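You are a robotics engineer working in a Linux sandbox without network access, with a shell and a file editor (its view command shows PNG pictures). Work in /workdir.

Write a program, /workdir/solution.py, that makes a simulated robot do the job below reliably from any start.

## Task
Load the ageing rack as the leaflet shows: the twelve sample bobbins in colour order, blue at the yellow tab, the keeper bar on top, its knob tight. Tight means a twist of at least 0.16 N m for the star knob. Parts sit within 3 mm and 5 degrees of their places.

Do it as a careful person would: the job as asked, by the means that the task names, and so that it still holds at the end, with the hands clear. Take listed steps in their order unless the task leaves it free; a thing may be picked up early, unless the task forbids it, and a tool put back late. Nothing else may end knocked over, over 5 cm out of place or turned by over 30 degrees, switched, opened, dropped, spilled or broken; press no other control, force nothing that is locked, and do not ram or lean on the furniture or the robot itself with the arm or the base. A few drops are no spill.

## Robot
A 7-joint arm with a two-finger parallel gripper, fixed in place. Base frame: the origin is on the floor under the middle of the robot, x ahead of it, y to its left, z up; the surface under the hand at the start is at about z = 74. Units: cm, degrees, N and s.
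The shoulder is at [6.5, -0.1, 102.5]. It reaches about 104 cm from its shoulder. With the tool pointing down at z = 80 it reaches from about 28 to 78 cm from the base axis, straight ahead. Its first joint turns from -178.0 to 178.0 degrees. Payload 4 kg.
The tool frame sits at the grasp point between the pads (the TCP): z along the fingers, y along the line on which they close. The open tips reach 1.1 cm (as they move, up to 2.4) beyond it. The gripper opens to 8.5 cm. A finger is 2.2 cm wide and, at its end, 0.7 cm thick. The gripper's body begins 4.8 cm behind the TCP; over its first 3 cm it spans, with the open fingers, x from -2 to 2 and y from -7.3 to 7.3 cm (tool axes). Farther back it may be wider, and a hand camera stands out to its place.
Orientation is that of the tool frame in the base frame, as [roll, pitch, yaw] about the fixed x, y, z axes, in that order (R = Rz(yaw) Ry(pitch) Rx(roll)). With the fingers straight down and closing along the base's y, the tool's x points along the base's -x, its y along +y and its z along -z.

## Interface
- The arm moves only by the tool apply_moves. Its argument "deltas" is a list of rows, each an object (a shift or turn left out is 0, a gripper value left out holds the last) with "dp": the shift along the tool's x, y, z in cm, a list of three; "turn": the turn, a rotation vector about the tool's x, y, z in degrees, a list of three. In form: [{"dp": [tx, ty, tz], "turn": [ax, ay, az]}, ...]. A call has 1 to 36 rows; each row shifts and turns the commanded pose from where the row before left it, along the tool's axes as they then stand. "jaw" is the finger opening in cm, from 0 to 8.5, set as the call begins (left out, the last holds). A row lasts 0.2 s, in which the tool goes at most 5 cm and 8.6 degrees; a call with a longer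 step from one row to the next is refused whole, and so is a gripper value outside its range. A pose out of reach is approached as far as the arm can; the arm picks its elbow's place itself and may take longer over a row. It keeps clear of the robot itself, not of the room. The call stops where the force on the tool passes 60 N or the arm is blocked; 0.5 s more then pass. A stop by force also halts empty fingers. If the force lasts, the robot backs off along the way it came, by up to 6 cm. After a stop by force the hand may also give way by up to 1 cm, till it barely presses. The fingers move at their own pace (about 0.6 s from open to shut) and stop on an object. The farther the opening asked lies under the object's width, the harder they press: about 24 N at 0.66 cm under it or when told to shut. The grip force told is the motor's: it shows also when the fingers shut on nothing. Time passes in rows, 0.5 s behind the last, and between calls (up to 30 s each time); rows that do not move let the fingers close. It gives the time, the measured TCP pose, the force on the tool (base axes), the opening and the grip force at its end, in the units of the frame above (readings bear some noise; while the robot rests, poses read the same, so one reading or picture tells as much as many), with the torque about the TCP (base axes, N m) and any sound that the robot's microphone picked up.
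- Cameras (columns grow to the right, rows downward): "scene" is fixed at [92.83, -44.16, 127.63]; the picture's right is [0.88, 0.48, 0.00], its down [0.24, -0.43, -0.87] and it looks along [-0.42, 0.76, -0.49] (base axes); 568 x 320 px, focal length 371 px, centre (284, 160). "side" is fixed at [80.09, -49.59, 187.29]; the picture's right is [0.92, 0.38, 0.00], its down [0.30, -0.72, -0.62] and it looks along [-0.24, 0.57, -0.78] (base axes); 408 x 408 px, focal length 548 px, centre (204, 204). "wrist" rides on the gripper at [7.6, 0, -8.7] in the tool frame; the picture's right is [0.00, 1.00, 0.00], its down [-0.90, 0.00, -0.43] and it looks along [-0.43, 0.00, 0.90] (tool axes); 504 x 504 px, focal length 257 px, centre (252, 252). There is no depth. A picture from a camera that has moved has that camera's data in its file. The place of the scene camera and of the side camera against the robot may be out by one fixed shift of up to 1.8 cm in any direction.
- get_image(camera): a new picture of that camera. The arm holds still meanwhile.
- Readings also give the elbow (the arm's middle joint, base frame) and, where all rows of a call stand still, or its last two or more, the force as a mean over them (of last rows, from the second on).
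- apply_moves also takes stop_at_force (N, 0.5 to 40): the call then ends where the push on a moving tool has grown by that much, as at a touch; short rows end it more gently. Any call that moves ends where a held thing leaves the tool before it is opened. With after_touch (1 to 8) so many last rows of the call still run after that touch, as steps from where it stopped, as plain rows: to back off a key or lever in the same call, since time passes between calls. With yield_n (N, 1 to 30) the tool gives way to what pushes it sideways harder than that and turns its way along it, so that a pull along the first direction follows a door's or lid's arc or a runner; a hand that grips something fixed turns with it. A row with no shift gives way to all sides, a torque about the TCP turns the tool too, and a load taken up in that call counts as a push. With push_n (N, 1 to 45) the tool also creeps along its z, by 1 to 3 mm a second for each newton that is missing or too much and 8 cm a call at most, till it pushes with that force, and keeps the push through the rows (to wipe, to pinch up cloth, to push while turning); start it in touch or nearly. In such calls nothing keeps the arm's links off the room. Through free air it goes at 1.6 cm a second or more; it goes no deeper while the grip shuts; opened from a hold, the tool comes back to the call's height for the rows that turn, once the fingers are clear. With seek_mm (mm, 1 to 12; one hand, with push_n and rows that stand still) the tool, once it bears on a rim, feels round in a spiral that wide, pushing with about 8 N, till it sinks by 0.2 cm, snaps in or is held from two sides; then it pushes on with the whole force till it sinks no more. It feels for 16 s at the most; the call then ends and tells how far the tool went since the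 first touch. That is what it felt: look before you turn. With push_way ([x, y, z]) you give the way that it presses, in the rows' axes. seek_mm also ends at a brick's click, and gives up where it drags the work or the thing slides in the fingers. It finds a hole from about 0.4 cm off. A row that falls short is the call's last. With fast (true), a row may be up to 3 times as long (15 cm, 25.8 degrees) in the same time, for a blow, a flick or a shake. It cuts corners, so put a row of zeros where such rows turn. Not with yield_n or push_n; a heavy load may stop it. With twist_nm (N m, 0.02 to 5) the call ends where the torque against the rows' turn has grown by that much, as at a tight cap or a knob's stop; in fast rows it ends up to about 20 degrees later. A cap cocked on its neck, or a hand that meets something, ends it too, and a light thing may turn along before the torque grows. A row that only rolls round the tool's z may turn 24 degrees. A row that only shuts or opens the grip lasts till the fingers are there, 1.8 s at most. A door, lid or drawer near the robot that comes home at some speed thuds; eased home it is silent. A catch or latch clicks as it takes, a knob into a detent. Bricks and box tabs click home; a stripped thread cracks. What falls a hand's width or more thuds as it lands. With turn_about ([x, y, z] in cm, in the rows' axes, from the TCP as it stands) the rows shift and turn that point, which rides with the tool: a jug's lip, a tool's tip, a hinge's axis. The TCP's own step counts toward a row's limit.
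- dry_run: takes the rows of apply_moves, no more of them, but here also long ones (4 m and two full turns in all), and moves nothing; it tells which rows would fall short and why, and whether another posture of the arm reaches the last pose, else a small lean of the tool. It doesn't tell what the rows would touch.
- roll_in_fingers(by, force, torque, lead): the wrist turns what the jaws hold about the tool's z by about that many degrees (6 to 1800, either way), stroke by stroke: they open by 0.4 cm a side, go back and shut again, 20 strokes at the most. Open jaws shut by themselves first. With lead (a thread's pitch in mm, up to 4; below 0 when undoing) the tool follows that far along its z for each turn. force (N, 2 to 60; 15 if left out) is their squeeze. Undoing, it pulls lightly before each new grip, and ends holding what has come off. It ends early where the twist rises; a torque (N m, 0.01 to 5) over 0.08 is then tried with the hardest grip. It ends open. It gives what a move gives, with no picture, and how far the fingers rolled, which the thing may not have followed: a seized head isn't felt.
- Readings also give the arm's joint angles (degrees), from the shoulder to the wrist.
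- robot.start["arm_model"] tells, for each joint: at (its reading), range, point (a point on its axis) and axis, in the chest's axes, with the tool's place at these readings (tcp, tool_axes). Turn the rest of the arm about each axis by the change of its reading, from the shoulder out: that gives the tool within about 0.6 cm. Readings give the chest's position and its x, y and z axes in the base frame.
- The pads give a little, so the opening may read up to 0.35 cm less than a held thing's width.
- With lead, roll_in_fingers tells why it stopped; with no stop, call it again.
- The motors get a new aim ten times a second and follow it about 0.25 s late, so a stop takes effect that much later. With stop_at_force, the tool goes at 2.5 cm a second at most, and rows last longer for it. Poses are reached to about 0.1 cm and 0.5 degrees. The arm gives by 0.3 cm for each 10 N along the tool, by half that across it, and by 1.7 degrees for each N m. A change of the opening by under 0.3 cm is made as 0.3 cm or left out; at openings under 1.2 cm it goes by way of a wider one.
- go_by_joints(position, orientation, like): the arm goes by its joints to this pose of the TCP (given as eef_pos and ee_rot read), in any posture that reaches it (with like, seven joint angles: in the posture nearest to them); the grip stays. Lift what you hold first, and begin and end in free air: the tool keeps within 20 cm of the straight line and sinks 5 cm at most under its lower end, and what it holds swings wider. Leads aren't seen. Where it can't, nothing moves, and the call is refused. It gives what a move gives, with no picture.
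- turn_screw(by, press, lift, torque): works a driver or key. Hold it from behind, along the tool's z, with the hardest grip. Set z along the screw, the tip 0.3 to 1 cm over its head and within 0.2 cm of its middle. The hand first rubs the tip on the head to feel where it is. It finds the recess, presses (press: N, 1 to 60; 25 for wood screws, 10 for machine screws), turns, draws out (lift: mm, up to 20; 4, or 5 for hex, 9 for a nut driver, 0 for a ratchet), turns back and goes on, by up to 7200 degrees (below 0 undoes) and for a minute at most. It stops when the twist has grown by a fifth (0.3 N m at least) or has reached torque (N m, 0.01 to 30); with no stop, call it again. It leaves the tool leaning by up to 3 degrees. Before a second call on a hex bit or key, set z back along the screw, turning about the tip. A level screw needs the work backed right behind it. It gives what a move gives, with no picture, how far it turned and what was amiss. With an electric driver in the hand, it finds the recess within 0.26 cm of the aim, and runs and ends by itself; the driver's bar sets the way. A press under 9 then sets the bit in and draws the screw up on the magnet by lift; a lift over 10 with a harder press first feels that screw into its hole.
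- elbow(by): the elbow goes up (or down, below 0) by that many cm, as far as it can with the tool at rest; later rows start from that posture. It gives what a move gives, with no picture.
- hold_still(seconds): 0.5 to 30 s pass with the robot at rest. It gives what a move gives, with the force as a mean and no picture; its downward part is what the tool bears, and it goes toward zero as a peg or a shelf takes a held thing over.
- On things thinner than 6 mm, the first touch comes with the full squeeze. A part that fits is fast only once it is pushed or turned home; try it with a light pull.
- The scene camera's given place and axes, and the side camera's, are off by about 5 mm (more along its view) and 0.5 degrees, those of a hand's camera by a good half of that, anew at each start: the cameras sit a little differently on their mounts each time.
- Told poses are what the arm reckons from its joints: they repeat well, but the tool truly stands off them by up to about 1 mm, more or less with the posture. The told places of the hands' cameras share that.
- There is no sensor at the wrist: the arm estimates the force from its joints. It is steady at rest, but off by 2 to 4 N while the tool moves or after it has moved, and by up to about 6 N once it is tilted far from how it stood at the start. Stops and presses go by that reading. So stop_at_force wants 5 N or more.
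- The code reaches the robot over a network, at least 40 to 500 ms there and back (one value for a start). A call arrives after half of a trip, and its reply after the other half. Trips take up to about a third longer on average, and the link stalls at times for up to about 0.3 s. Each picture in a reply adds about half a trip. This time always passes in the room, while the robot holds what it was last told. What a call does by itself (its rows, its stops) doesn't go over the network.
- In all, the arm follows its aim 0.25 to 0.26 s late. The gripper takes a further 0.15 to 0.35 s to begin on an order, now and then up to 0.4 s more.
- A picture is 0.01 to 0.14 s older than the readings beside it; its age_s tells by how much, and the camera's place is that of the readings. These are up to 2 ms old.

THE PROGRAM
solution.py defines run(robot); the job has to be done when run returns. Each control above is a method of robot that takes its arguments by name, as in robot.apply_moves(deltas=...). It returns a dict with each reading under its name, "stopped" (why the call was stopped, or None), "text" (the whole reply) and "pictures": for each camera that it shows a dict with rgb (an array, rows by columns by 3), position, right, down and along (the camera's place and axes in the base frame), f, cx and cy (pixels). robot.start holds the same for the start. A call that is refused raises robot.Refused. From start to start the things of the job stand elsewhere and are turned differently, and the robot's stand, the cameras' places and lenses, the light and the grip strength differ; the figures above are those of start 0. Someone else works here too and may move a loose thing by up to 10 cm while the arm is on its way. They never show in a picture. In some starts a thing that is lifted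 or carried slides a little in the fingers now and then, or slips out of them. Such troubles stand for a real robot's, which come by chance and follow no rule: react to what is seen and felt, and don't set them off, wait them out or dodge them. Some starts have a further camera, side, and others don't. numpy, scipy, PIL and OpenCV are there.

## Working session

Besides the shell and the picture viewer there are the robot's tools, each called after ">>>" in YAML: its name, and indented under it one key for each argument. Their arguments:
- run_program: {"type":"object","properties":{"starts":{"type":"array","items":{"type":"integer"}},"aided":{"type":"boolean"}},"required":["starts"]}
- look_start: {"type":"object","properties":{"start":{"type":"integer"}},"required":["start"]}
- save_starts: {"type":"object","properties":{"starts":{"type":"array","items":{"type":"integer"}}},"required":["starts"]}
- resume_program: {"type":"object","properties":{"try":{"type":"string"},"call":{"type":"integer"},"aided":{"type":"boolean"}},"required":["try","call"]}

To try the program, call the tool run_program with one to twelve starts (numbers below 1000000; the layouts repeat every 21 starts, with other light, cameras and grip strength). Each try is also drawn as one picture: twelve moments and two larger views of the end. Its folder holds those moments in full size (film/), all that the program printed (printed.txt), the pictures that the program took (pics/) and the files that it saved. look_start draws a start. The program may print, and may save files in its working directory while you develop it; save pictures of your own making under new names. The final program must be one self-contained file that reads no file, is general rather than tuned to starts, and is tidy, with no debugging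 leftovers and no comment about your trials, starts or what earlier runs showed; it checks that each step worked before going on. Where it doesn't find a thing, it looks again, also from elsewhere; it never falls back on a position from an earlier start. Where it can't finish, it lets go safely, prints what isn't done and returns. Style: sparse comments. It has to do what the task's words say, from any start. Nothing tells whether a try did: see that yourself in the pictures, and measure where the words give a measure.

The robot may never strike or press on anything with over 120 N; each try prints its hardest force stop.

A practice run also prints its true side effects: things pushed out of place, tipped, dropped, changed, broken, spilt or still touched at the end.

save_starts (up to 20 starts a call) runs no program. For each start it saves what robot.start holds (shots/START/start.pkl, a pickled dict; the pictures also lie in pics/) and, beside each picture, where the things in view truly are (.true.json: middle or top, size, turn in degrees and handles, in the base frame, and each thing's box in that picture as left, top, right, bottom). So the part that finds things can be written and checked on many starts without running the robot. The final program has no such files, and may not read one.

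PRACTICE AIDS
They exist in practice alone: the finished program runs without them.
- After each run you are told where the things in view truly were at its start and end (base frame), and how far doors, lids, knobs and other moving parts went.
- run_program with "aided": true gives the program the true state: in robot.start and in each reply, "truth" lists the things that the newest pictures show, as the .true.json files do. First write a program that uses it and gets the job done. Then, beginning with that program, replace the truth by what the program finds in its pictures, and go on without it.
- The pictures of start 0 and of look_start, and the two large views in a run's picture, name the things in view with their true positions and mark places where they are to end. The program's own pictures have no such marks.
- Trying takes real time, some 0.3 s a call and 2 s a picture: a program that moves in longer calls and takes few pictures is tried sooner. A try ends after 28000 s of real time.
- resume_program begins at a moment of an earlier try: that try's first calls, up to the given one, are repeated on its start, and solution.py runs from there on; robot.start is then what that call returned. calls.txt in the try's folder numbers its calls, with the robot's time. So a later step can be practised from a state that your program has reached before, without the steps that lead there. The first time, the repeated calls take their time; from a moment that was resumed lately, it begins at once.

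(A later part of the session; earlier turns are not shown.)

```bash
cd /workdir && sed -n 1,380p src/d_job.py
```

```text
# ---------------------------------------------------------------- the job

# The headings against the rack in which a part may be seated, as (cost, heading).
SEAT_HEADS = {BOBBIN: [(0.003 * abs(head) + 0.5 * (abs(head) > 90), head)
                       for head in (0, 10, -10, 20, -20, 30, -30, -40, 160, 170, 180, -170)],
              KEEPER: [(0, 0), (1, 180)],
              KNOB: [(0.003 * abs(head - 90), head) for head in range(30, 151, 15)]}


class Part:
    """A part, where it was last seen and where it has to sit."""

    def __init__(self, name, shape, place):
        self.name, self.shape, self.place = name, shape, place
        self.seat = self.centre = None
        self.axes = np.eye(3)
        self.known = self.done = False
        self.tried, self.failures = [], 0

    def __str__(self):
        return self.name + " bobbin" if self.shape is BOBBIN else self.name

    def see(self, centre, axes=np.eye(3)):
        self.centre, self.axes, self.known = centre, axes, True

    def tilt(self, axis):
        angle = between(axis, UP)
        return angle if self.shape is KNOB else min(angle, 180 - angle)

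    @property
    def level(self):
        return self.tilt(self.axes[:, 2]) < 7

    @property
    def seated(self):
        play = 0.4 if self.shape is KNOB else 0.6
        return self.level and apart(self.centre, self.seat) < 0.5 and abs(self.centre[2] - self.seat[2]) < play

    @property
    def on_stud(self):
        return self.shape is KNOB and apart(self.centre, self.seat) < 0.7 and self.axes[2, 2] > 0.9

    def solid(self):
        if self.shape is KEEPER:
            return box(self.centre, self.axes, [BAR[0], BAR[1], BAR[2] / 2])
        return drum(self.centre, self.axes, self.shape.radius + (self.shape is KNOB) * KNOB_LOBE, self.shape.half)


class Hold:
    """A part's pose in the tool frame."""

    def __init__(self, part, p, axes, width):
        self.part, self.width = part, width
        self.update(p, axes)

    def update(self, p, axes):
        self.centre, self.axes = (self.part.centre - p) @ axes, axes.T @ self.part.axes
        points = self.centre + self.part.shape.points[::3] @ self.axes.T
        self.spheres = np.vstack([hand_shape(self.width), dots(points)])
        self.carried = np.vstack([self.spheres, dots(points - SAG * UP @ axes)])

    def follow(self, p, axes):
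        self.part.centre, self.part.axes = p + axes @ self.centre, axes @ self.axes


class Job:
    def __init__(self, robot):
        self.robot, self.arm = robot, Arm(robot)
        self.mount = np.zeros(6)
        self.origin, self.yaw = None, 0.0
        self.parts = [Part(name, BOBBIN, spindle + UP * BOBBIN.half) for name, spindle in zip(ORDER, SPINDLES)]
        self.bar = Part("keeper bar", KEEPER, UP * (BOBBIN_H + KEEPER.half))
        self.knob = Part("knob", KNOB, UP * (BOBBIN_H + BAR[2] + KNOB.half))
        self.parts += [self.bar, self.knob]
        self.fixtures, self.plate, self.pins, self.strays, self.homes = [], [], [], [], []
        self.hold, self.disturbed = None, False

    # ------------------------------------------------------------ the room

    def at(self, x, y, z=0.0):
        return self.origin + yawed(self.yaw) @ [x, y, z]

    @property
    def table(self):
        return self.origin[2] - PLATE[2]

    def solids(self, but=None):
        return (self.fixtures + self.plate + self.pins
                + [drum(middle, np.eye(3), BOBBIN_R, BOBBIN.half) for middle in self.strays]
                + [part.solid() for part in self.parts if part.known and part is not but])

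    def place_rack(self, origin, yaw):
        self.origin, self.yaw, axes = origin, yaw, yawed(yaw)
        self.plate = [box(self.at(-1, 0, -PLATE[2]), axes, [PLATE[0] + 1, PLATE[1], PLATE[2]])]
        self.pins = ([drum(self.at(x, y), axes, 0.4, SPINDLE_H) for x, y, _ in SPINDLES]
                     + [drum(self.at(x, 0), axes, 0.35, PIN_H) for x in (-PIN_X, 0, PIN_X)])
        for part in self.parts:
            part.seat = self.at(*part.place)
            if part.done:
                part.see(part.seat, axes)

    def balance(self, view):
        local = patch(np.zeros(3), np.eye(3), 46, 13, 1.0).reshape(-1, 3)
        local = local[(abs(local[:, 0]) > PLATE[0] + 3) | (abs(abs(local[:, 1]) - PLATE[1] - 2.5) < 2)]
        view.tints = balanced(view, at_height(self.origin, self.table) + local @ yawed(self.yaw).T)

    def picture(self):
        view = View(self.robot.get_image(camera="wrist")["pictures"]["wrist"], self.arm.width, self.mount)
        if self.origin is not None:
            self.balance(view)
        return view

    # ------------------------------------------------------------ moving

    def choose(self, options, solids, lifts=(0, 1, 2, 3.5, 6, 9)):
        """The best of options (cost, p, axes, spheres, ...) to come down to, with its whole cost, or None."""
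        best, least = None, np.inf
        for option in sorted(options, key=lambda option: option[0]):
            cost, p, axes, spheres = option[:4]
            if cost >= least:
                break
            poses = [(p + UP * lift, axes) for lift in lifts]
            cost += max(self.arm.strain(*poses[0]), self.arm.strain(*poses[-1]))
            if cost < least:
                gap = clearance(poses, spheres, solids)
                cost += 1.5 * max(1.0 - gap, 0) + 8 * max(0.2 - gap, 0)
                if cost < least:
                    best, least, chosen = (cost, *option[1:]), cost, (round(float(cost), 2), round(gap, 2))
        self.chosen = best and (chosen, self.arm.stance(*best[1:3]).round())
        return best

    def travel(self, goal, axes, opening=None):
        """Goes up, across at the lowest height that is clear, and down to a pose."""
        arm, part = self.arm, self.hold and self.hold.part
        spheres = self.hold.carried if part else hand_shape(max(arm.width, opening or 0))
        margin = 2.2 if part and part.shape is KEEPER else 1.3
        first, last, solids = arm.stance(arm.p, arm.axes), arm.stance(goal, axes), self.solids(but=part)
        hang = max(depth(spheres, arm.axes), depth(spheres, axes))
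        reach = (apart(arm.p, arm.shoulder) + apart(goal, arm.shoulder)) / 2
        best, least = None, np.inf
        for height in (3.0, 5.0, 6.3, 7.9, 9.0, 11.0, 14.0, 19.0, 27.0, 34.0)[0 if part else 1:]:
            z = max(self.table + height + hang, min(arm.p[2], goal[2]))
            start, end = at_height(arm.p, max(z, arm.p[2])), at_height(goal, max(z, goal[2]))
            middle = (start + end) / 2
            for detour in (None, 0, -8, 8, -16):
                cost = 0.05 * (z - self.table - hang) + (0 if detour is None else 0.2 + 0.01 * abs(detour))
                if cost >= least:
                    continue
                stops = [(start, first), (end, last)]
                if detour is not None:
                    place = at_height(arm.shoulder + flat(arm.azimuth(middle)) * (reach + detour), middle[2])
                    stops.insert(1, (place, (first + last) / 2))
                poses = glide(stops, 1.5)
                cost += np.mean([min(arm.strain(*pose), 30) for pose in poses[::2]])
                if cost < least:
                    gap = clearance(poses, spheres, solids)
                    cost += 4 * max(margin - gap, 0)
                    if cost < least:
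                        best, least, chosen = stops, cost, (round(float(cost), 2), round(gap, 2), height, detour)
        note("travel", chosen)
        poses = [(best[0][0], arm.axes)] * 2 + glide(best, 3.0 if part else 3.9) + [(best[-1][0], axes), (goal, axes)]
        if best[0][0][2] > arm.p[2] + 0.1:
            self.moved(arm.shift(best[0][0] - arm.p, step=2.0))
        self.moved(arm.follow(poses[2:], **({} if opening is None else {"jaw": float(opening)})))

    def moved(self, completed=True):
        """Checks the move just made, and that what was held still is."""
        if self.hold:
            self.hold.follow(*self.arm.measured())
            if self.arm.width < self.hold.width - 0.7:
                self.hold = None
                raise Retry("it slipped out of the fingers")
        if not completed:
            raise Retry("the arm was held up")

    def view_from(self, eye, head, lean):
        """A picture with the camera at or near a point."""
        outward, spheres = flat(self.arm.azimuth(eye)), hand_shape(8.5)
        options = []
        for shift in (0, 3, -4, 6, -8, -13, -19):
            for more_head in (0, -30, 30, -60, 60):
                for more_lean in (0, -8, 10, -16, 20):
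                    axes = attitude(head + more_head, lean + more_lean)
                    cost = 0.07 * abs(shift) + 0.012 * abs(more_head) + 0.02 * abs(more_lean)
                    options.append((cost, eye + outward * shift - axes @ CAMERA, axes, spheres + [0, 0, 0, 1.5]))
        best = self.choose(options, self.solids(), (0,))
        if best is None:
            return []
        with contextlib.suppress(Retry):
            self.travel(best[1], best[2], 8.5)
        self.arm.raise_elbow()
        return [self.picture()]

    def views_round(self, point):
        x, y, _ = (point - self.origin) @ yawed(self.yaw)
        return [view for dx, dy in ((-8, -10), (8, -10), (7, 2), (-7, 2))
                for view in self.view_from(self.at(x + dx, min(y + dy, 12), 27), self.yaw + 90, LEAN)]

    # ------------------------------------------------------------ finding

    def find_rack(self):
        arm = self.arm
        arm.follow([(at_height(arm.p, max(arm.p[2], TABLE_GUESS + 36)), arm.axes)], jaw=8.5)
        for radius, azimuth in ((42, 35), (44, 10), (44, 60), (50, 35), (44, -20), (44, 90)):
            arm.by_joints(at_height(arm.shoulder + flat(azimuth) * radius, TABLE_GUESS + 38), azimuth, 30)
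            views = [self.picture()]
            found = spot_rack(views, arm.shoulder + flat(azimuth) * (radius + 7))
            if found is None:
                continue
            self.place_rack(*found)
            for x in np.arange(-42, 43, 14):
                views += self.view_from(self.at(x, -8, 39), self.yaw + 90, 30)
            if self.calibrate(views) >= 8:
                return views
        raise Failed("the rack was not found")

    def calibrate(self, views):
        origin, yaw, self.mount, count = fit_rack(views, self.origin, self.yaw, self.mount, True)
        self.place_rack(origin, yaw)
        for view in views:
            view.mount(self.mount)
            self.balance(view)
        note("rack", self.origin.round(2), round(self.yaw, 2), self.mount.round(2), count)
        return count

    def survey(self):
        wide = self.find_rack()
        self.fixtures = [wedge(*card) for card in find_cards(wide, self.origin, self.yaw)]
        close = []
        for x, y, z, head, lean in ((9, 0, 23, 160, LEAN), (0, 5, 24, 90, 0), (2, -1, 30, 0, LEAN),
                                    (-12, -1, 20, 0, LEAN), (-2, -1, 20, 0, LEAN), (8, -1, 20, 0, LEAN)):
            close += self.view_from(self.at(x, y, z), self.yaw + head, lean)
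        if self.calibrate(wide + close) < 20:
            raise Failed("the rack could not be measured")
        for part in self.parts:
            part.centre = part.seat
        self.note_bobbins(wide, self.origin, 54)
        self.homes = [part.centre for part in self.parts if part.known]
        rest = at_height(self.origin, self.table + BAR_REST + KEEPER.half)
        for score, centre, axes in find_level(wide, KEEPER, rest, 40, np.arange(0, 180, 1.5), 0.25)[:1]:
            if score > 0.55:
                self.bar.see(centre, axes)
                self.fixtures += [box(centre + axes @ [x, 0, -1.6], axes, halves) for x, halves in
                                  ((-7.5, [0.9, 3.3, 2.0]), (0, [7.5, 0.9, BAR_REST]), (7.5, [0.9, 3.3, 2.0]))]
        self.note_knob(wide, self.origin, 50)
        note("found", [(p.name, p.known and ((p.centre - self.origin) @ yawed(self.yaw)).round(1).tolist()) for p in self.parts])

    def inspect_rack(self):
        """Checks whether the rack still stands where it did; gives the views taken."""
        views = [view for x, y in ((-15, -9), (-5, -4), (5, -9), (15, -4))
                 for view in self.view_from(self.at(x, y, 25), self.yaw + 90, LEAN)]
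        for start in filter(None, (spot_rack(views, self.origin), (self.origin, self.yaw))):
            origin, yaw, _, count = fit_rack(views, *start, self.mount, False)
            note("INSPECT", (origin - self.origin).round(2), round(wrap(yaw - self.yaw), 2), count)
            if count >= 7:
                if apart(origin, self.origin) + 0.25 * abs(wrap(yaw - self.yaw)) > 0.22:
                    self.place_rack(at_height(origin, self.origin[2]), yaw)
                break
        self.disturbed = False
        return views

    def inspect_bobbins(self):
        """Checks that all the bobbins sit on their spindles."""
        views = self.inspect_rack()
        for part in self.parts[:len(ORDER)]:
            centre, _, support = fit_part(views, BOBBIN, part.seat, np.eye(3), LEVEL)
            note("  seated", part.name, (centre - part.seat).round(2), round(support, 2))
            part.done = part.known = support > 0.4 and apart(centre, part.seat) < 0.5
        return all(part.done for part in self.parts[:len(ORDER)])

    def note_bobbins(self, views, centre, half):
        """Takes in the loose bobbins that stand on the table in the views; gives those seen. A bobbin on a new
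        place is told by its colour, for which one view isn't enough."""
        loose = [part for part in self.parts if part.shape is BOBBIN and not part.done]
        others = self.fixtures + self.plate + [part.solid() for part in self.parts if part.known and part not in loose]
        found = [middle for middle in find_standing(views, at_height(centre, self.table + BOBBIN.half), half)
                 if distances(middle[None], others)[0] > 1.0]
        costs = np.zeros((len(found), len(loose)))
        for i, middle in enumerate(found):
            colour = top_colour(views, middle + UP * BOBBIN.half)
            for k, part in enumerate(loose):
                gap = apart(middle, part.centre) if part.known else 5.0
                costs[i, k] = -9 if gap < 1.2 else min(mismatch(colour, TINTS[part.name]), 8) + 6 * (gap > 14)
        seen = {i: loose[k] for i, k in zip(*linear_sum_assignment(costs)) if costs[i, k] < (4.5 if views[1:] else 0)}
        for i, part in seen.items():
            note("  bobbin", part.name, costs[i].min().round(1), np.sort(costs[i])[1:2].round(1), round(apart(found[i], part.centre), 2))
            part.see(found[i])
        self.strays = [middle for i, middle in enumerate(found) if i not in seen]
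        if self.strays: note("STRAYS", np.round(self.strays, 1).tolist())
        return list(seen.values())

    def note_knob(self, views, centre, half):
        others = self.solids(but=self.knob)
        for score, middle, axes in find_level(views, KNOB, at_height(centre, self.table + KNOB.half), half,
                                              np.arange(0, 72, 9)):
            top = middle + UP * KNOB.half
            note("  knob", round(score, 2), middle.round(1), top_colour(views, top, (0.7, 1.2)).round(2))
            if (score > 0.4 and distances(middle[None], others)[0] > 1.0 and not has_hole(views, top)
                    and mismatch(top_colour(views, top, (0.7, 1.2)), TINTS["knob"]) < 4):
                self.knob.see(middle, axes)
                return True
        return False

    def search(self, part):
        """Looks for a part that may lie anyhow: where it was last, then all over the table."""
        part.known = False
        self.arm.rest(8)
        for place in [part.centre] + [self.at(x, y) for x, y in ((0, 0), (-28, -4), (28, -4), (-36, 14), (36, 14),
                                                                (0, 14), (-52, -4))]:
            for _ in range(3):
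                views = self.views_round(place)
                if len(views) < 2:
                    break
                self.note_bobbins(views, place, 26)
                if not part.known:
                    self.find_in(views, part, at_height(place, self.table))
                if not part.known or apart(part.centre, place) < 9:
                    break
                place, part.known = part.centre, False
            if part.known:
                return
        raise Failed(f"the {part} was not found")

    def find_in(self, views, part, place):
        floor = box(place - UP * 5, np.eye(3), [999, 999, 5])
        if part.shape is KEEPER:
            score, centre, axes = find_fallen_bar(views, place, 24)
            note("search", part.name, round(score, 2), centre.round(1), axes.round(2).tolist())
            if score > 0.6:
                part.see(centre, axes)
            return
        self.strays = []
        others = [solid for solid in self.solids(but=part) if solid not in self.pins] + [floor]
        score, centre, axis = find_fallen(views, part.shape, part.name, place, 25, others)
        note("search", part.name, round(score, 2), centre.round(1), axis.round(2))
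        if score < 0.9:
            return
        if abs(axis[2]) > 0.5:
            axis = axis * np.sign(axis[2])
        elif axis @ part.axes[:, 2] < 0:
            axis = -axis
        axes = tipped(axis)
        if axis[2] > np.cos(np.radians(20)):
            fits = [fit_part(views, part.shape, centre, axes @ yawed(yaw), LOOSE)
                    for yaw in ((0, 24, 48) if part.shape is KNOB else (0,))]
            centre, axes, _ = max(fits, key=lambda fit: fit[2])
        if part.shape is KNOB and axis[2] > 0.5 and has_hole(views, centre + axes[:, 2] * KNOB.half):
            axes = axes @ turn([180, 0, 0])
        part.see(centre, axes)
        if part.level and part.tilt(axes[:, 2]) < 4:
            part.axes = yawed(bearing(axes[:, 0]))
        note("  ->", part.centre.round(2), round(part.tilt(part.axes[:, 2]), 1))

    def confirm(self, part, view):
        """Checks in a view that a part is where it was, or close by on the table."""
        before, strays = part.centre, len(self.strays)
        on_table = part.level and abs(before[2] - self.table - part.shape.half) < 0.4
        if on_table and part.shape is BOBBIN:
            found = part in self.note_bobbins([view], before, 15)
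        elif on_table and part.shape is KNOB:
            found = self.note_knob([view], before, 14)
        elif part.shape is KEEPER:
            centre, axes, support = fit_part([view], KEEPER, before, part.axes, motions(np.eye(3)[:2], [UP * 2]), 0.5)
            found = support > 0.6
            if found:
                part.see(centre, axes)
        else:
            core = view.project(before + ring(1.0, 20)[0])
            found = sample(likeness(view.tints, part.name), core).mean() > 0.25
        if not found:
            raise Retry("it is no longer there")
        return apart(part.centre, before) < 0.5 and len(self.strays) <= strays

    # ------------------------------------------------------------ taking and leaving

    def righting(self, part, axis):
        """The lean at which a part with this axis in the tool frame is set down best, and its tilt then."""
        leans = np.arange(-30, 60.1, 2.5)
```

```bash
cd /workdir && sed -n 381,712p src/d_job.py; cat src/z_trace.py src/x_stress.py; cat ds2.py nav.py chk.py
```

```text
        up = np.c_[np.sin(np.radians(leans)), np.zeros(len(leans)), -np.cos(np.radians(leans))]
        cos = up @ axis if part.shape is KNOB else abs(up @ axis)
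        tilts = np.degrees(np.arccos(np.clip(cos, -1, 1)))
        best = (tilts + 0.01 * abs(leans - LEAN)).argmin()
        return leans[best], tilts[best]

    def grasps(self, part):
        """Ways to take a part, as (cost, p, axes, spheres, opening, fit to go straight to the rack)."""
        axis = part.axes[:, 2]
        if part.shape is KEEPER:
            frame = part.axes @ (np.eye(3) if axis[2] > 0 else turn([180, 0, 0]))
            for head in (0, 180):
                axes = frame @ attitude(head, LEAN)
                turned = abs(wrap(bearing(axes[:, 0]) - self.yaw))
                for along in (0, 1.5, -1.5, 3, -3, 5, -5):
                    for opening in (6.6, 5.4):
                        p = part.centre + frame @ yawed(head) @ [along - 0.3, 0, 1.77]
                        yield 0.003 * turned + 0.25 * abs(along) + 0.3 * (opening < 6), p, axes, opening, True
            return
        closings = [(y, 2 * part.shape.radius) for y in ring(1, 36)[0] @ part.axes.T]
        if not part.level:
            closings += [(axis, 2 * part.shape.half), (-axis, 2 * part.shape.half)]
        for y, width in closings:
            if abs(y[2]) > 0.65:
                continue
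            z = unit(y * y[2] - UP)
            for lean in (LEAN, 15, 35, 45, 0, -15, -30):
                axes = np.c_[np.cross(y, z), y, z] @ turn([0, lean, 0])
                azimuth = self.arm.azimuth(part.centre)
                cost = 0.002 * abs(wrap(bearing(axes[:, 0]) - azimuth + 30)) + 1.5 * y[2] ** 2
                best_lean, reach = (0, 1.7) if part.shape is KNOB else (LEAN, 1.1)
                direct = part.level and (lean == 0 if part.shape is KNOB else lean > 0)
                if part.level:
                    cost += 0.03 * abs(lean - best_lean) + 2 * (not direct and part.shape is KNOB)
                else:
                    tilt = self.righting(part, axis @ axes)[1]
                    cost += 0.025 * tilt + 1.5 * (tilt > 27) + 5 * (tilt > 110) + 0.004 * abs(lean)
                for higher in (0, 0.5):
                    p = part.centre + (UP if part.level else -axes[:, 2]) * (reach + higher)
                    for extra in (2.2, 1.0):
                        yield cost + higher + 0.3 * (extra < 2), p, axes, width + extra, direct

    def plan_seat(self, part, centre, lean):
        """The best pose for seating a part that is held at a lean with its middle at `centre`, or None."""
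        width = 2 * part.shape.radius
        spheres, options = np.vstack([hand_shape(width), hand_shape(width + 0.9)]), []
        for cost, head in SEAT_HEADS[part.shape]:
            axes = attitude(self.yaw + head, lean)
            options.append((cost, part.seat - axes @ centre, axes, spheres))
        return self.choose(options, self.solids(but=part), (0, 0.8, 1.6, 3, 5))

    def plan_grasp(self, part):
        options, shapes, onward, closed = [], {}, {}, hand_shape(2 * part.shape.radius)
        for cost, p, axes, opening, direct in self.grasps(part):
            if opening not in shapes:
                shapes[opening] = np.vstack([hand_shape(opening), closed[closed[:, 2] > 0]])
            p = at_height(p, max(p[2], self.table + 0.12 + depth(shapes[opening], axes)))
            cost += 1.5 * sum(np.trace(axes.T @ tried) > 2.85 for tried in part.tried)
            if direct and part.shape is BOBBIN:
                key = round(self.arm.stance(p, axes)[1]), round(p[2] - part.centre[2], 1)
                if key not in onward:
                    onward[key] = (self.plan_seat(part, (part.centre - p) @ axes, key[0]) or [np.inf])[0]
                direct = onward[key] < 3.2
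                cost += 0.6 * min(onward[key], 4.0)
            elif part.shape is BOBBIN:
                cost += 2.4
            options.append((cost, p, axes, shapes[opening], opening, direct))
        best = self.choose(options, self.solids(but=part))
        note("grasp", part.name, self.chosen, best and (round(best[1][2] - part.centre[2], 2), best[4:]), {k: round(float(v), 1) for k, v in onward.items()})
        if best is None:
            raise Failed(f"the {part} is out of reach")
        return best[1], best[2], best[4], best[5]

    def pick(self, part):
        """Takes a part; tells whether it is held so that it can go straight to the rack."""
        arm = self.arm
        for _ in range(5):
            p, axes, opening, direct = self.plan_grasp(part)
            offset = p - part.centre
            self.travel(p + UP * 8.5, axes, opening)
            arm.raise_elbow()
            if not self.confirm(part, self.picture()):
                continue
            self.moved(arm.aim(part.centre + offset + UP * 4, axes))
            if self.confirm(part, self.picture()):
                break
        else:
            raise Retry("it keeps moving")
        p = part.centre + offset
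        arm.aim(p, axes, step=1.0, stop_at_force=8)
        if arm.measured()[0][2] > p[2] + 0.6:
            part.tried.append(axes)
            raise Retry("a finger met something")
        arm.grip(0)
        widths = (2 * part.shape.radius, 2 * part.shape.half) if not part.level else (2 * part.shape.radius,)
        if not any(-0.75 < arm.width - width < 0.35 for width in widths):
            part.tried.append(axes)
            arm.grip(opening)
            raise Retry("the fingers missed it")
        p, axes = arm.measured()
        part.centre = part.centre - axes[:, 1] * ((part.centre - p) @ axes[:, 1])
        self.hold = Hold(part, p, axes, arm.width)
        return direct

    def release(self):
        part = self.hold.part
        self.moved()
        self.arm.grip(self.hold.width + 0.9)
        self.hold = None
        self.moved(self.arm.shift(UP * 8, step=2.0))
        return part

    def set_down(self):
        """Puts what is held on a free spot of the table, as nearly upright as the arm can turn it."""
        arm, hold = self.arm, self.hold
        part = hold.part
        note("SET DOWN", part.name)
        lean, tilt = self.righting(part, hold.axes[:, 2])
        if 27 < tilt < 75:
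            lean = min((-30, 0, 30, 60), key=lambda l: abs((attitude(0, l) @ hold.axes)[2, 2]))
        spheres = np.vstack([hold.spheres, hand_shape(hold.width + 0.9)])
        room = hold.centre + ring(5.0, 10)[0] @ attitude(0, lean)
        spheres = np.vstack([spheres, dots(room, 1.0)])
        spots = self.homes + [(home + self.origin) / 2 + flat(bearing(home - self.origin)) * 11 for home in self.homes]
        options = []
        for spot in spots:
            edge = max(-12 - ((spot - self.origin) @ yawed(self.yaw))[1], 0)
            for head in arm.azimuth(spot) + np.arange(-90, 91, 15):
                axes = attitude(head, lean)
                p = at_height(spot - axes @ hold.centre, self.table + depth(spheres[:-10], axes))
                cost = 0.02 * apart(spot, arm.p) + 0.2 * edge + 0.1 * max(apart(spot, arm.shoulder) - 64, 0)
                options.append((cost + 0.002 * swing(axes, arm.axes), p, axes, spheres))
        best = self.choose(options, self.solids(but=part))
        if best is None:
            raise Failed(f"there is no room to set the {part} down")
        self.travel(best[1] + UP * 5, best[2])
        arm.shift(-UP * 5.3, step=0.5, stop_at_force=7)
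        self.release()
        part.tried, part.known = [], False

    def look_in_hand(self):
        """Measures how the held part sits in the fingers; tells whether that succeeded."""
        part, view = self.hold.part, self.picture()
        self.moved()
        p, axes = self.arm.measured()
        across = axes[:, 1]
        along = np.cross(UP, across)
        shifts = [along * (0.5 if part.shape is KEEPER else 0.2), across * 0.15, UP * 0.5]
        spins = [] if part.shape is BOBBIN else [UP * 3]

        def merit(fit):
            centre, posed, support = fit
            plain = grooves(view, centre, posed) if part.shape is BOBBIN else 0.0
            return support + 0.7 * plain - np.abs((centre - part.centre) @ np.c_[along, UP]) @ [0.3, 0.05]

        starts = [(part.centre + along * a - UP * down, part.axes @ yawed(yaw))
                  for down in np.arange(0, part.shape.half + 0.8, 0.4) for a in (0, -0.35, 0.35)
                  for yaw in ((0, 24, 48) if part.shape is KNOB else (0,))]
        best = max((fit_part([view], part.shape, *start, motions(shifts, spins)) for start in starts), key=merit)
        free = max((fit_part([view], part.shape, best[0], turn(across * pitch) @ best[1],
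                             motions(shifts, spins + [across * 8])) for pitch in (0, -6, 6, -14, 14)), key=merit)
        note("in hand", part.name, ((best[0] - part.centre) @ np.c_[along, across, UP]).round(2), round(best[2], 2),
             "free", ((free[0] - part.centre) @ np.c_[along, across, UP]).round(2), round(part.tilt(free[1][:, 2]), 1), round(free[2], 2), round(merit(best), 2), round(merit(free), 2))
        if part.shape is KEEPER or (merit(free) > merit(best) + 0.15 and part.tilt(free[1][:, 2]) > 4):
            best = free
        if best[2] < 0.4:
            return False
        part.see(*best[:2])
        self.hold.update(p, axes)
        return True

    # ------------------------------------------------------------ fitting

    def carry_to_rack(self, part, height):
        """Brings the held part over its seat."""
        best = self.plan_seat(part, self.hold.centre, self.arm.stance(self.arm.p, self.arm.axes)[1])
        note("seat", self.chosen)
        if best is None:
            raise Failed(f"the place of the {part} is out of reach")
        self.travel(best[1] + UP * height, best[2])

    def over_seat(self, part, height, nudge=np.zeros(3)):
        """Sets the held part upright right over its seat."""
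        axes = self.arm.measured()[1]
        righted = tipped(part.axes[:, 2] * np.sign(part.axes[2, 2])).T
        if part.shape is KEEPER:
            righted = yawed(wrap(self.yaw - bearing((righted @ part.axes)[:, 0]), 180)) @ righted
        axes = righted @ axes
        self.moved(self.arm.aim(part.seat + nudge + UP * height - axes @ self.hold.centre, axes, step=1.0))

    def lower(self, part, to):
        """Lowers the held part till it bears; gives how far it then is above the height `to`."""
        self.arm.shift(UP * (to - 0.25 - part.centre[2]), step=0.4, stop_at_force=7)
        self.moved()
        return part.centre[2] - to

    def slide_on(self, part, height):
        """Slides the held bobbin or bar down its spindle or pins; tells whether it went all the way."""
        for nudge in np.array([[0, 0, 0], [0, 0, 0], [0, -0.12, 0], [0.12, 0, 0], [0, 0.12, 0], [-0.12, 0, 0]]):
            for _ in range(3):
                if not self.look_in_hand() or part.tilt(part.axes[:, 2]) > 20:
                    return False
                askew = part.tilt(part.axes[:, 2]) > 1.5 or part.centre[2] < part.seat[2] + height - 0.5
                self.over_seat(part, height, yawed(self.yaw) @ nudge)
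                if not askew or part.shape is BOBBIN:
                    break
            left = self.lower(part, part.seat[2])
            note("slide on", part.name, round(left, 2))
            if left < 0.3 * height:
                return True
            self.moved(self.arm.shift(UP * (height - left), step=1.0))
        return False

    def check_seated(self, part):
        view = self.picture()
        axes = yawed(self.yaw) if part.shape is KEEPER else np.eye(3)
        centre, axes, support = fit_part([view], part.shape, part.seat, axes, motions(np.eye(3) * 0.5))
        part.see(centre, axes)
        note("seated?", part.name, (centre - part.seat).round(2), round(support, 2))
        if support < 0.5 or not part.seated:
            raise Retry("it doesn't sit on its place")

    def load_bobbin(self, part):
        self.carry_to_rack(part, SPINDLE_H + SAG + 0.9)
        if not self.slide_on(part, SPINDLE_H + 0.7):
            raise Retry("it would not go on its spindle")
        self.release()
        self.check_seated(part)

    def load_bar(self, part):
        height = PIN_H - BOBBIN_H + 0.7
        self.carry_to_rack(part, height + 1.6)
        if not self.slide_on(part, height):
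            raise Retry("it would not go on the pins")
        self.release()
        self.check_seated(part)

    def load_knob(self, part):
        arm = self.arm
        touch = self.origin[2] + PIN_H + KNOB.half
        height = touch - part.seat[2]
        self.carry_to_rack(part, height + SAG)
        if self.look_in_hand() and not part.level:
            raise Retry("it sits askew in the fingers")
        self.over_seat(part, height + 0.7)
        left = self.lower(part, touch - 0.6)
        note("knob on stud", round(left, 2))
        arm.rest(3, push_n=6)
        self.moved()
        self.hold = None
        self.tighten(part)

    def tighten(self, part):
        arm, rolled, tight = self.arm, 0.0, False
        while not tight and rolled < 3400 and arm.width > KNOB_R:
            arm.call("roll_in_fingers", by=720, lead=1.25, torque=TORQUE, force=20)
            turned = abs(arm.reading["fingers rolled"])
            tight = "twist" in (arm.reading["stopped"] or "") and turned < 30
            rolled += max(turned, 200)
        self.moved(arm.shift(UP * 8, step=2.0))
        views = self.views_round(part.seat)
        fits = [fit_part(views, KNOB, part.seat + UP * dz, yawed(yaw), LOOSE) for yaw in (0, 24, 48) for dz in (0, 0.8)]
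        centre, axes, support = max(fits, key=lambda fit: fit[2])
        part.see(centre, axes)
        note("knob", rolled, tight, (centre - part.seat).round(2), round(support, 2), round(part.tilt(axes[:, 2]), 1))
        if not tight or support < 0.5 or not part.seated:
            raise Retry("it is not tight on the bar")

    def unscrew(self):
        """Takes the gripped knob off its stud."""
        arm, hold, self.hold = self.arm, self.hold, None
        for _ in range(5):
            arm.call("roll_in_fingers", by=-900, lead=-1.25, force=40)
            if arm.reading["grip_force"] > 5 and arm.width > KNOB_R:
                self.hold = hold
                return self.moved()
        raise Retry("it would not come off its stud")

    def fit(self, part):
        """One attempt at a part."""
        if self.hold:
            self.set_down()
        if self.disturbed:
            self.inspect_rack()
        if part is self.bar and not part.failures and not self.inspect_bobbins():
            raise Retry("a bobbin is missing")
        if not part.known:
            self.search(part)
        if part is self.knob or not part.seated:
            direct = self.pick(part)
            if part.on_stud:
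                self.unscrew()
            elif not direct:
                raise Retry("it has to be set down first")
            self.disturbed = True
            {BOBBIN: self.load_bobbin, KEEPER: self.load_bar, KNOB: self.load_knob}[part.shape](part)
            self.disturbed = False
        part.done = True

    def withdraw(self):
        if self.hold:
            try:
                self.set_down()
            except (Failed, Retry):
                if self.hold:
                    self.arm.shift(UP * (self.table + 1 - self.arm.p[2]), step=1.0, stop_at_force=7)
                    self.arm.grip(self.hold.width + 0.9)
        if self.origin is not None:
            self.arm.shift(UP * max(self.table + 24 - self.arm.p[2], 0), step=2.0)

    def work(self):
        try:
            self.survey()
            while part := next((part for part in self.parts if not part.done), None):
                try:
                    self.fit(part)
                except Retry as trouble:
                    print(f"{part}: {trouble}")
                    note("RETRY", part.name, trouble)
                    part.known, part.failures = False, part.failures + 1
                    if part.failures > 12:
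                        raise Failed(f"the {part} could not be fitted")
        except (Failed, Retry, self.robot.Refused) as trouble:
            left = [str(part) for part in self.parts if not part.done]
            print(f"Stopped: {trouble}. Not fitted: {', '.join(left)}.")
        else:
            print("The rack is loaded and its knob is tight.")
        self.withdraw()


def run(robot):
    Job(robot).work()


TRACE = open("trace.txt", "w")


def note(*words):
    print(*words, file=TRACE, flush=True)


def trace(arm, options):
    l = arm.reading
    p, R = arm.measured()
    skip = ('clock','eef_pos','ee_rot','contact_force','moment','gripper_width','grip_force','joint angles','elbow','chest position','chest axes',"joints allow a turn about the tool's z of", 'mean force')
    extra = [x[:200] for x in l['text'].split('\n') if x.split(':')[0] not in skip]
    note('  .', l['clock'], arm.p.round(2), 'hl', np.round(arm.stance(arm.p, arm.axes)), 'err', (p - arm.p).round(2), Rotation.from_matrix(R @ arm.axes.T).as_rotvec(degrees=True).round(1),
          'q', np.round(l['joint angles']).astype(int), 'F', l['contact_force'], 'w', l['gripper_width'], l['grip_force'], options, *extra)


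class StressArm(Arm):
    drop = False

    def follow(self, poses, step=4.0, **options):
        rows = self.rows(poses, step)
        if self.drop and len(poses) > 2:
            self.drop = False
            k = int(self.rng.uniform(0.3, 1.0) * len(rows))
            if k and not self.run(rows[:k]):
                return False
            note("DROP at", self.p.round(1), k, len(rows))
            self.run((rows[k:] + [{"dp": [0.0] * 3, "turn": [0.0] * 3}] * 3)[:3], jaw=min(self.width + 1.0, 8.5))
            self.grip(1.5)
            return False
        return self.run(rows, **options)


class StressJob(Job):
    def __init__(self, robot):
        super().__init__(robot)
        self.arm = StressArm(robot)
        self.arm.rng = np.random.default_rng(int(abs(np.asarray(robot.start["pictures"]["wrist"]["rgb"], float).sum())))
        self.dropped = []

    def carry_to_rack(self, part, height):
        if self.dropped.count(part) < (1 if part.shape is BOBBIN else 3):
            self.dropped.append(part)
            self.arm.drop = True
        super().carry_to_rack(part, height)

    def fit(self, part):
        try:
            if part.failures > 8:
                raise Failed("too many")
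            super().fit(part)
        except Failed as e:
            print("GAVE UP", part, e)
            note("RETRY GAVE UP", part.name, e)
            part.done = True

    def inspect_bobbins(self):
        self.inspect_rack()
        return True


def run(robot):
    StressJob(robot).work()
"""Search events of runs, rebuilt offline."""
import nav,re,ast,glob,types,numpy as np
def module():
    S=types.ModuleType('S')
    exec(''.join(open(f).read() for f in sorted(glob.glob('src/[a-d]_*.py')))+'\ndef note(*a): pass\n',S.__dict__)
    return S
S=module()
def num(s): return np.array([float(x) for x in s.replace(',',' ').split()])
def searches(run,names=None):
    L=open(run+'/trace.txt').read().split('\n'); P=nav.pics(run); t=0; cur=None
    job=S.Job.__new__(S.Job); job.__init__.__func__
    class R: start={'ee_rot':[0,0,0],'eef_pos':[0,0,0],'arm_model':{'point':[[0,0,0]]},'chest position':[0,0,0]}
    job=S.Job(R)
    for i,l in enumerate(L):
        if l.startswith('rack'):
            b=re.findall(r'\[(.*?)\]',l); job.mount=num(b[1]); job.place_rack(num(b[0]),float(l.split(']')[1].split()[0]))
        if l.startswith('found'):
            for p,(n,c) in zip(job.parts,ast.literal_eval(l[6:])):
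                p.centre=p.seat
                if c: p.see(job.at(*c),S.yawed(job.yaw) if p is job.bar else np.eye(3))
        if l.startswith('  .'): t=float(l.split()[1])
        if l.startswith('search'):
            name=re.match(r'search ([a-z ]+?) [\d-]',l)[1]
            if names and name not in names: continue
            part=next(p for p in job.parts if p.name==name)
            for p in job.parts[:job.parts.index(part)]: p.done=True; p.see(p.seat,S.yawed(job.yaw))
            k=next(k for k,(tt,f) in enumerate(P) if tt>=t-0.05)
            fs=[f for _,f in P[k-3:k+1]]
            def views(fs=fs):
                V=[S.View(nav.load(f),8.5,job.mount) for f in fs]
                for v in V: job.balance(v)
                return V
            place=np.mean([nav.json.load(open(f[:-4]+'.json'))['position'] for f in fs],0)+S.yawed(job.yaw)@[0,4,0]
            yield i+1,l,job,part,views,S.at_height(place,job.table),fs
def draw(view,shape,c,axes,img,col):
    pts=c+shape.points@axes.T; vis=shape.visible((view.position-c)@axes)
    for x,y in view.project(pts[vis]): S.cv2.circle(img,(int(round(x*2+.5)),int(round(y*2+.5))),1,col,-1)
"""Map trace notes to pictures."""
import re,glob,json,numpy as np
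from PIL import Image
def pics(run):
    calls=[l.split() for l in open(run+'/calls.txt') if 'get_image' in l]
    files=sorted(glob.glob(run+'/pics/*_wrist.png'),key=lambda f:int(f.split('/')[-1].split('_')[0]))
    files=[f for f in files if not f.split('/')[-1].startswith('000')]
    return [(float(c[1]),f) for c,f in zip(calls,files)]
def events(run,prefix):
    P=pics(run); t=0; last=None; out=[]
    for l in open(run+'/trace.txt'):
        if l.startswith('  .'): t=float(l.split()[1]); last=l
        elif l.startswith(prefix):
            f=next((f for tt,f in P if tt>=t-0.05),None)
            out.append((l.strip(),f,last))
    return out
def load(f):
    j=json.load(open(f[:-4]+'.json')); j['rgb']=np.array(Image.open(f).convert('RGB')); return j
"""Brief of a run's notes."""
import sys,re,glob
for d in sys.argv[1:]:
    L=[l.rstrip() for l in open(d+'/trace.txt')]
    print('==',d)
    for i,l in enumerate(L):
        show=False
        if l.startswith(('RETRY','STRAYS','search','  ->','knob','SET','DROP','INSPECT')): show=True
        if l.startswith('rack') and not any(x.startswith('rack') for x in L[i+1:]): show=True
        if l.startswith(('grasp','seat ')):
            m=re.search(r'\(\((\S+), (\S+)\)',l)
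            if not m or float(m[2])<0.1 or 'False' in l: show=True; l=l.split('{')[0]
        if l.startswith('travel'):
            m=re.search(r'\((\S+), (\S+),',l)
            if float(m[2])<1.0 or float(m[1])>2.5: show=True
        if l.startswith('slide on') and float(l.split()[-1])>0.3: show=True
        if l.startswith('in hand'):
            m=re.search(r'\[(.*?)\] (\S+) free \[(.*?)\] (\S+) (\S+)',l)
            if max(abs(float(x)) for x in m[1].split())>0.22 or float(m[2])<0.6 or float(m[4])>5: show=True
        if l.startswith(('seated?','  seated')):
            m=re.search(r'\[(.*?)\] (\S+)',l)
            if max(abs(float(x)) for x in m[1].split())>0.3 or float(m[2])<0.6: show=True
        if l.startswith('  bobbin'):
            w=l.split()
            if float(w[2])>3: show=True
        if l.startswith('  .') and ('out of reach' in l and 'elbow' not in l or 'blocked' in l or 'thud' in l or 'sound' in l or 'left the tool' in l): show=True; l=l[:50]+' ... '+l[l.rindex('}'):]
        if show: print(i+1,l[:190].replace('np.float64','').replace('array',''))
```

View /workdir/start0/pics/000_side.png

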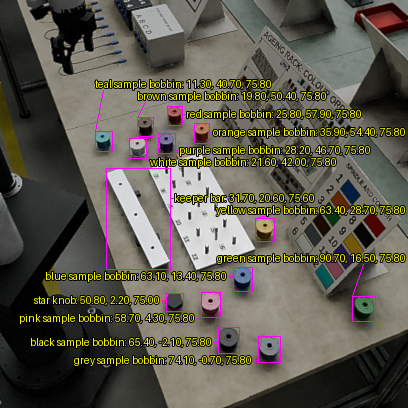

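```bash
cd /workdir && ls runs | tail -20; for d in runs/014*; do echo $d; ls $d; done | head -40
```

```text
009_start6
010_start1
011_start0
011_start13
011_start19
012_start21
012_start23
012_start24
012_start25
012_start26
012_start28
013_start28
013_start29
013_start30
013_start31
013_start32
013_start33
014_start2
014_start3
014_start4
runs/014_start2
calls.txt
film
film.png
pics
printed.txt
solution.py
trace.txt
runs/014_start3
calls.txt
film
film.png
pics
printed.txt
solution.py
trace.txt
runs/014_start4
calls.txt
film
film.png
pics
printed.txt
solution.py
trace.txt
```

```bash
cd /workdir && grep -n -E "^(RETRY|search|  ->|SET|DROP|grasp|knob)" runs/014_start2/trace.txt | sed 's/np.float64//g; s/array//g' | cut -c1-170 | sed 's/{.*//' | awk 'NR>=1' | head -150
```

```text
45:grasp blue ((0.44, 1.99), ([-25.,  25.,  -0.])) ((1.1), (6.6000000000000005, True)) 
62:DROP at [46.7 46.2 86.7] 13 18
65:RETRY blue it slipped out of the fingers
89:search blue 1.75 [46.4 44.4 77.3] [ 0.13 -0.99 -0.06]
90:  -> [46.38 44.44 77.32] 86.8
101:search blue 1.53 [46.4 44.5 77.2] [-0.13  0.99  0.04]
102:  -> [46.38 44.54 77.22] 88.0
103:grasp blue ((7.62, 0.27), ([ 7., 15.,  2.])) ((1.06), (4.6, False)) 
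109:RETRY blue it has to be set down first
110:SET DOWN blue
131:search blue 1.53 [66.6 20.9 76.2] [-0.43 -0.9  -0.04]
132:  -> [66.56 20.86 76.17] 87.5
133:grasp blue ((2.79, 3.15), ([-116.,  -30.,   -1.])) ((0.95), (6.6000000000000005, False)) 
137:RETRY blue it is no longer there
152:search blue 1.56 [66.6 20.9 76. ] [-0.44 -0.9  -0.04]
153:  -> [66.6  20.85 76.  ] 87.9
154:grasp blue ((2.78, 3.15), ([-117.,  -30.,   -1.])) ((0.95), (6.6000000000000005, False)) 
158:RETRY blue it is no longer there
173:search blue 1.53 [66.6 20.8 76. ] [-0.43 -0.9  -0.04]
174:  -> [66.57 20.85 76.05] 87.5
175:grasp blue ((2.79, 3.1), ([-116.,  -30.,   -1.])) ((0.95), (6.6000000000000005, False)) 
179:RETRY blue it is no longer there
194:search blue 1.53 [66.6 20.9 76.1] [-0.44 -0.9  -0.04]
195:  -> [66.58 20.87 76.09] 87.4
196:grasp blue ((2.8, 3.16), ([-116.,  -30.,   -1.])) ((0.95), (6.6000000000000005, False)) 
200:RETRY blue it is no longer there
215:search blue 1.53 [66.6 20.8 76.2] [-0.43 -0.9  -0.04]
216:  -> [66.55 20.85 76.19] 87.7
217:grasp blue ((2.79, 3.16), ([-116.,  -30.,   -1.])) ((0.95), (6.6000000000000005, False)) 
221:RETRY blue it is no longer there
236:search blue 1.55 [66.6 20.9 76.2] [-0.43 -0.9  -0.04]
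237:  -> [66.56 20.85 76.17] 87.5
238:grasp blue ((2.79, 3.16), ([-116.,  -30.,   -1.])) ((0.95), (6.6000000000000005, False)) 
242:RETRY blue it is no longer there
257:search blue 1.51 [66.6 20.9 76.1] [-0.44 -0.9  -0.04]
258:  -> [66.58 20.87 76.11] 87.5
259:grasp blue ((2.8, 3.2), ([-117.,  -30.,   -1.])) ((0.95), (6.6000000000000005, False)) 
263:RETRY blue it is no longer there
264:RETRY GAVE UP blue too many
265:grasp orange ((0.48, 2.43), ([35., 25., -0.])) ((1.1), (6.6000000000000005, True)) 
278:DROP at [43.2 52.7 85.1] 7 11
281:RETRY orange it slipped out of the fingers
302:search orange 1.57 [51.2 48.2 77.1] [0.55 0.84 0.  ]
303:  -> [51.21 48.17 77.07] 89.9
304:grasp orange ((4.2, 0.67), ([-128.,  -30.,   -9.])) ((1.37), (6.6000000000000005, False)) 
308:RETRY orange it is no longer there
319:search orange 1.48 [51.2 48.2 77.1] [-0.56 -0.83  0.01]
320:  -> [51.21 48.23 77.07] 89.6
321:grasp orange ((4.28, 0.63), ([-130.,  -30.,  -11.])) ((1.37), (6.6000000000000005, False)) 
325:RETRY orange it is no longer there
336:search orange 1.5 [51.2 48.3 77.1] [-0.56 -0.83 -0.01]
337:  -> [51.18 48.25 77.13] 89.6
338:grasp orange ((4.15, 0.71), ([-129.,  -30.,  -10.])) ((1.37), (6.6000000000000005, False)) 
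342:RETRY orange it is no longer there
353:search orange 1.5 [51.2 48.2 77.1] [ 0.56  0.83 -0.  ]
354:  -> [51.19 48.23 77.12] 89.9
355:grasp orange ((4.18, 0.69), ([-130.,  -30.,  -11.])) ((1.37), (6.6000000000000005, False)) 
359:RETRY orange it is no longer there
370:search orange 1.5 [51.2 48.2 77. ] [0.57 0.82 0.  ]
371:  -> [51.19 48.22 77.02] 89.8
372:grasp orange ((4.35, 0.57), ([-130.,  -30.,  -11.])) ((1.37), (6.6000000000000005, False)) 
376:RETRY orange it is no longer there
387:search orange 1.51 [51.2 48.2 77.2] [ 0.57  0.82 -0.  ]
388:  -> [51.23 48.23 77.17] 89.9
389:grasp orange ((4.13, 0.72), ([-130.,  -30.,  -11.])) ((1.37), (6.6000000000000005, False)) 
393:RETRY orange it is no longer there
404:search orange 1.5 [51.2 48.2 77.1] [-0.56 -0.83  0.01]
405:  -> [51.2  48.24 77.11] 89.7
406:grasp orange ((4.19, 0.68), ([-129.,  -30.,  -10.])) ((1.37), (6.6000000000000005, False)) 
410:RETRY orange it is no longer there
422:search orange 1.46 [51.2 48.2 77.1] [0.57 0.82 0.  ]
423:  -> [51.23 48.22 77.1 ] 89.7
424:grasp orange ((4.23, 0.65), ([-130.,  -30.,  -11.])) ((1.37), (6.6000000000000005, False)) 
428:RETRY orange it is no longer there
429:RETRY GAVE UP orange too many
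430:grasp green ((0.43, 2.04), ([-15.,  25.,  -0.])) ((1.1), (6.6000000000000005, True)) 
443:DROP at [65.2 32.4 85.1] 6 15
446:RETRY green it slipped out of the fingers
477:grasp green ((0.43, 1.33), ([ 5., 25., -0.])) ((1.1), (6.6000000000000005, True)) 
520:RETRY green it would not go on its spindle
521:SET DOWN green
550:search green 1.71 [66.4 20.8 79.9] [ 0.02  0.02 -1.  ]
551:  -> [66.35 20.77 79.94] 0.0
552:grasp green ((0.43, 3.59), ([-15.,  25.,  -0.])) ((1.1), (6.6000000000000005, True)) 
592:RETRY green it would not go on its spindle
593:SET DOWN green
622:search green 1.7 [66.4 20.7 79.9] [ 0.   -0.01  1.  ]
623:  -> [66.41 20.64 79.92] 0.0
624:grasp green ((0.43, 3.58), ([-16.,  25.,  -0.])) ((1.1), (6.6000000000000005, True)) 
664:RETRY green it would not go on its spindle
665:SET DOWN green
694:search green 1.69 [66.4 20.8 79.9] [-0.   -0.02  1.  ]
695:  -> [66.38 20.74 79.96] 0.0
696:grasp green ((0.43, 3.6), ([-14.,  25.,  -0.])) ((1.1), (6.6000000000000005, True)) 
736:RETRY green it would not go on its spindle
737:SET DOWN green
766:search green 1.7 [66.3 20.7 79.9] [-0.   -0.03  1.  ]
767:  -> [66.34 20.65 79.9 ] 0.0
768:grasp green ((0.43, 3.63), ([-14.,  25.,  -0.])) ((1.1), (6.6000000000000005, True)) 
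808:RETRY green it would not go on its spindle
809:SET DOWN green
838:search green 1.71 [66.3 20.8 79.8] [-0.   -0.02  1.  ]
839:  -> [66.31 20.71 79.94] 0.0
840:grasp green ((0.43, 3.61), ([-16.,  25.,  -0.])) ((1.1), (6.6000000000000005, True)) 
880:RETRY green it would not go on its spindle
881:SET DOWN green
910:search green 1.68 [66.3 20.9 79.9] [-0.01 -0.02  1.  ]
911:  -> [66.31 20.85 79.94] 0.0
912:grasp green ((0.43, 3.54), ([-16.,  25.,  -0.])) ((1.1), (6.6000000000000005, True)) 
952:RETRY green it would not go on its spindle
953:SET DOWN green
982:search green 1.71 [66.4 20.9 79.9] [-0.01 -0.02  1.  ]
983:  -> [66.34 20.87 79.94] 0.0
984:grasp green ((0.43, 3.52), ([-16.,  25.,  -0.])) ((1.1), (6.6000000000000005, True)) 
1025:RETRY green it would not go on its spindle
1026:RETRY GAVE UP green too many
1027:SET DOWN green
1043:grasp brown ((0.49, 3.09), ([45., 25., -0.])) ((1.1), (6.6000000000000005, True)) 
1059:DROP at [46.2 46.3 86.6] 12 17
1062:RETRY brown it slipped out of the fingers
1083:search brown 1.68 [42.7 44.9 77.1] [0.85 0.53 0.01]
1084:  -> [42.66 44.89 77.14] 89.2
1096:search brown 1.44 [42.7 44.9 77.1] [ 0.85  0.53 -0.  ]
1097:  -> [42.68 44.88 77.15] 89.9
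1098:grasp brown ((7.75, 0.08), ([20., 44., 18.])) ((1.1), (5.4, False)) 
1104:RETRY brown a finger met something
1118:search brown 1.44 [42.7 44.9 77.1] [0.85 0.53 0.01]
1119:  -> [42.69 44.92 77.11] 89.4
1120:grasp brown ((8.85, -0.23), ([ 38., -14.,  24.])) ((1.42), (6.6000000000000005, False)) 
1125:RETRY brown a finger met something
1139:search brown 1.43 [42.7 44.9 77.2] [0.85 0.53 0.01]
1140:  -> [42.73 44.88 77.17] 89.3
1141:grasp brown ((9.14, 0.1), ([29., 45.,  4.])) ((1.13), (5.4, False)) 
1146:RETRY brown a finger met something
1159:search brown 1.37 [42.7 44.9 77. ] [0.85 0.53 0.01]
1160:  -> [42.74 44.89 77.01] 89.4
1161:grasp brown ((9.67, -0.34), ([216., -14.,  17.])) ((1.02), (6.6000000000000005, False)) 
1166:RETRY brown a finger met something
1180:search brown 1.39 [42.7 44.9 77.1] [-0.85 -0.53 -0.02]
1181:  -> [42.73 44.92 77.12] 89.1
1182:grasp brown ((9.78, -0.24), ([210., -30.,  -3.])) ((1.38), (5.4, False)) 
1186:RETRY brown it is no longer there
1199:search brown 1.38 [42.7 44.9 77.1] [0.85 0.53 0.02]
1200:  -> [42.74 44.9  77.12] 88.9
1201:grasp brown ((9.7, -0.23), ([211., -30.,  -3.])) ((1.38), (5.4, False)) 
1205:RETRY brown it is no longer there
1218:search brown 1.34 [42.7 44.9 77.1] [-0.85 -0.53 -0.01]
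1219:  -> [42.73 44.88 77.08] 89.6
1220:grasp brown ((9.53, -0.21), ([211., -30.,  -3.])) ((1.38), (5.4, False)) 
1224:RETRY brown it is no longer there
```

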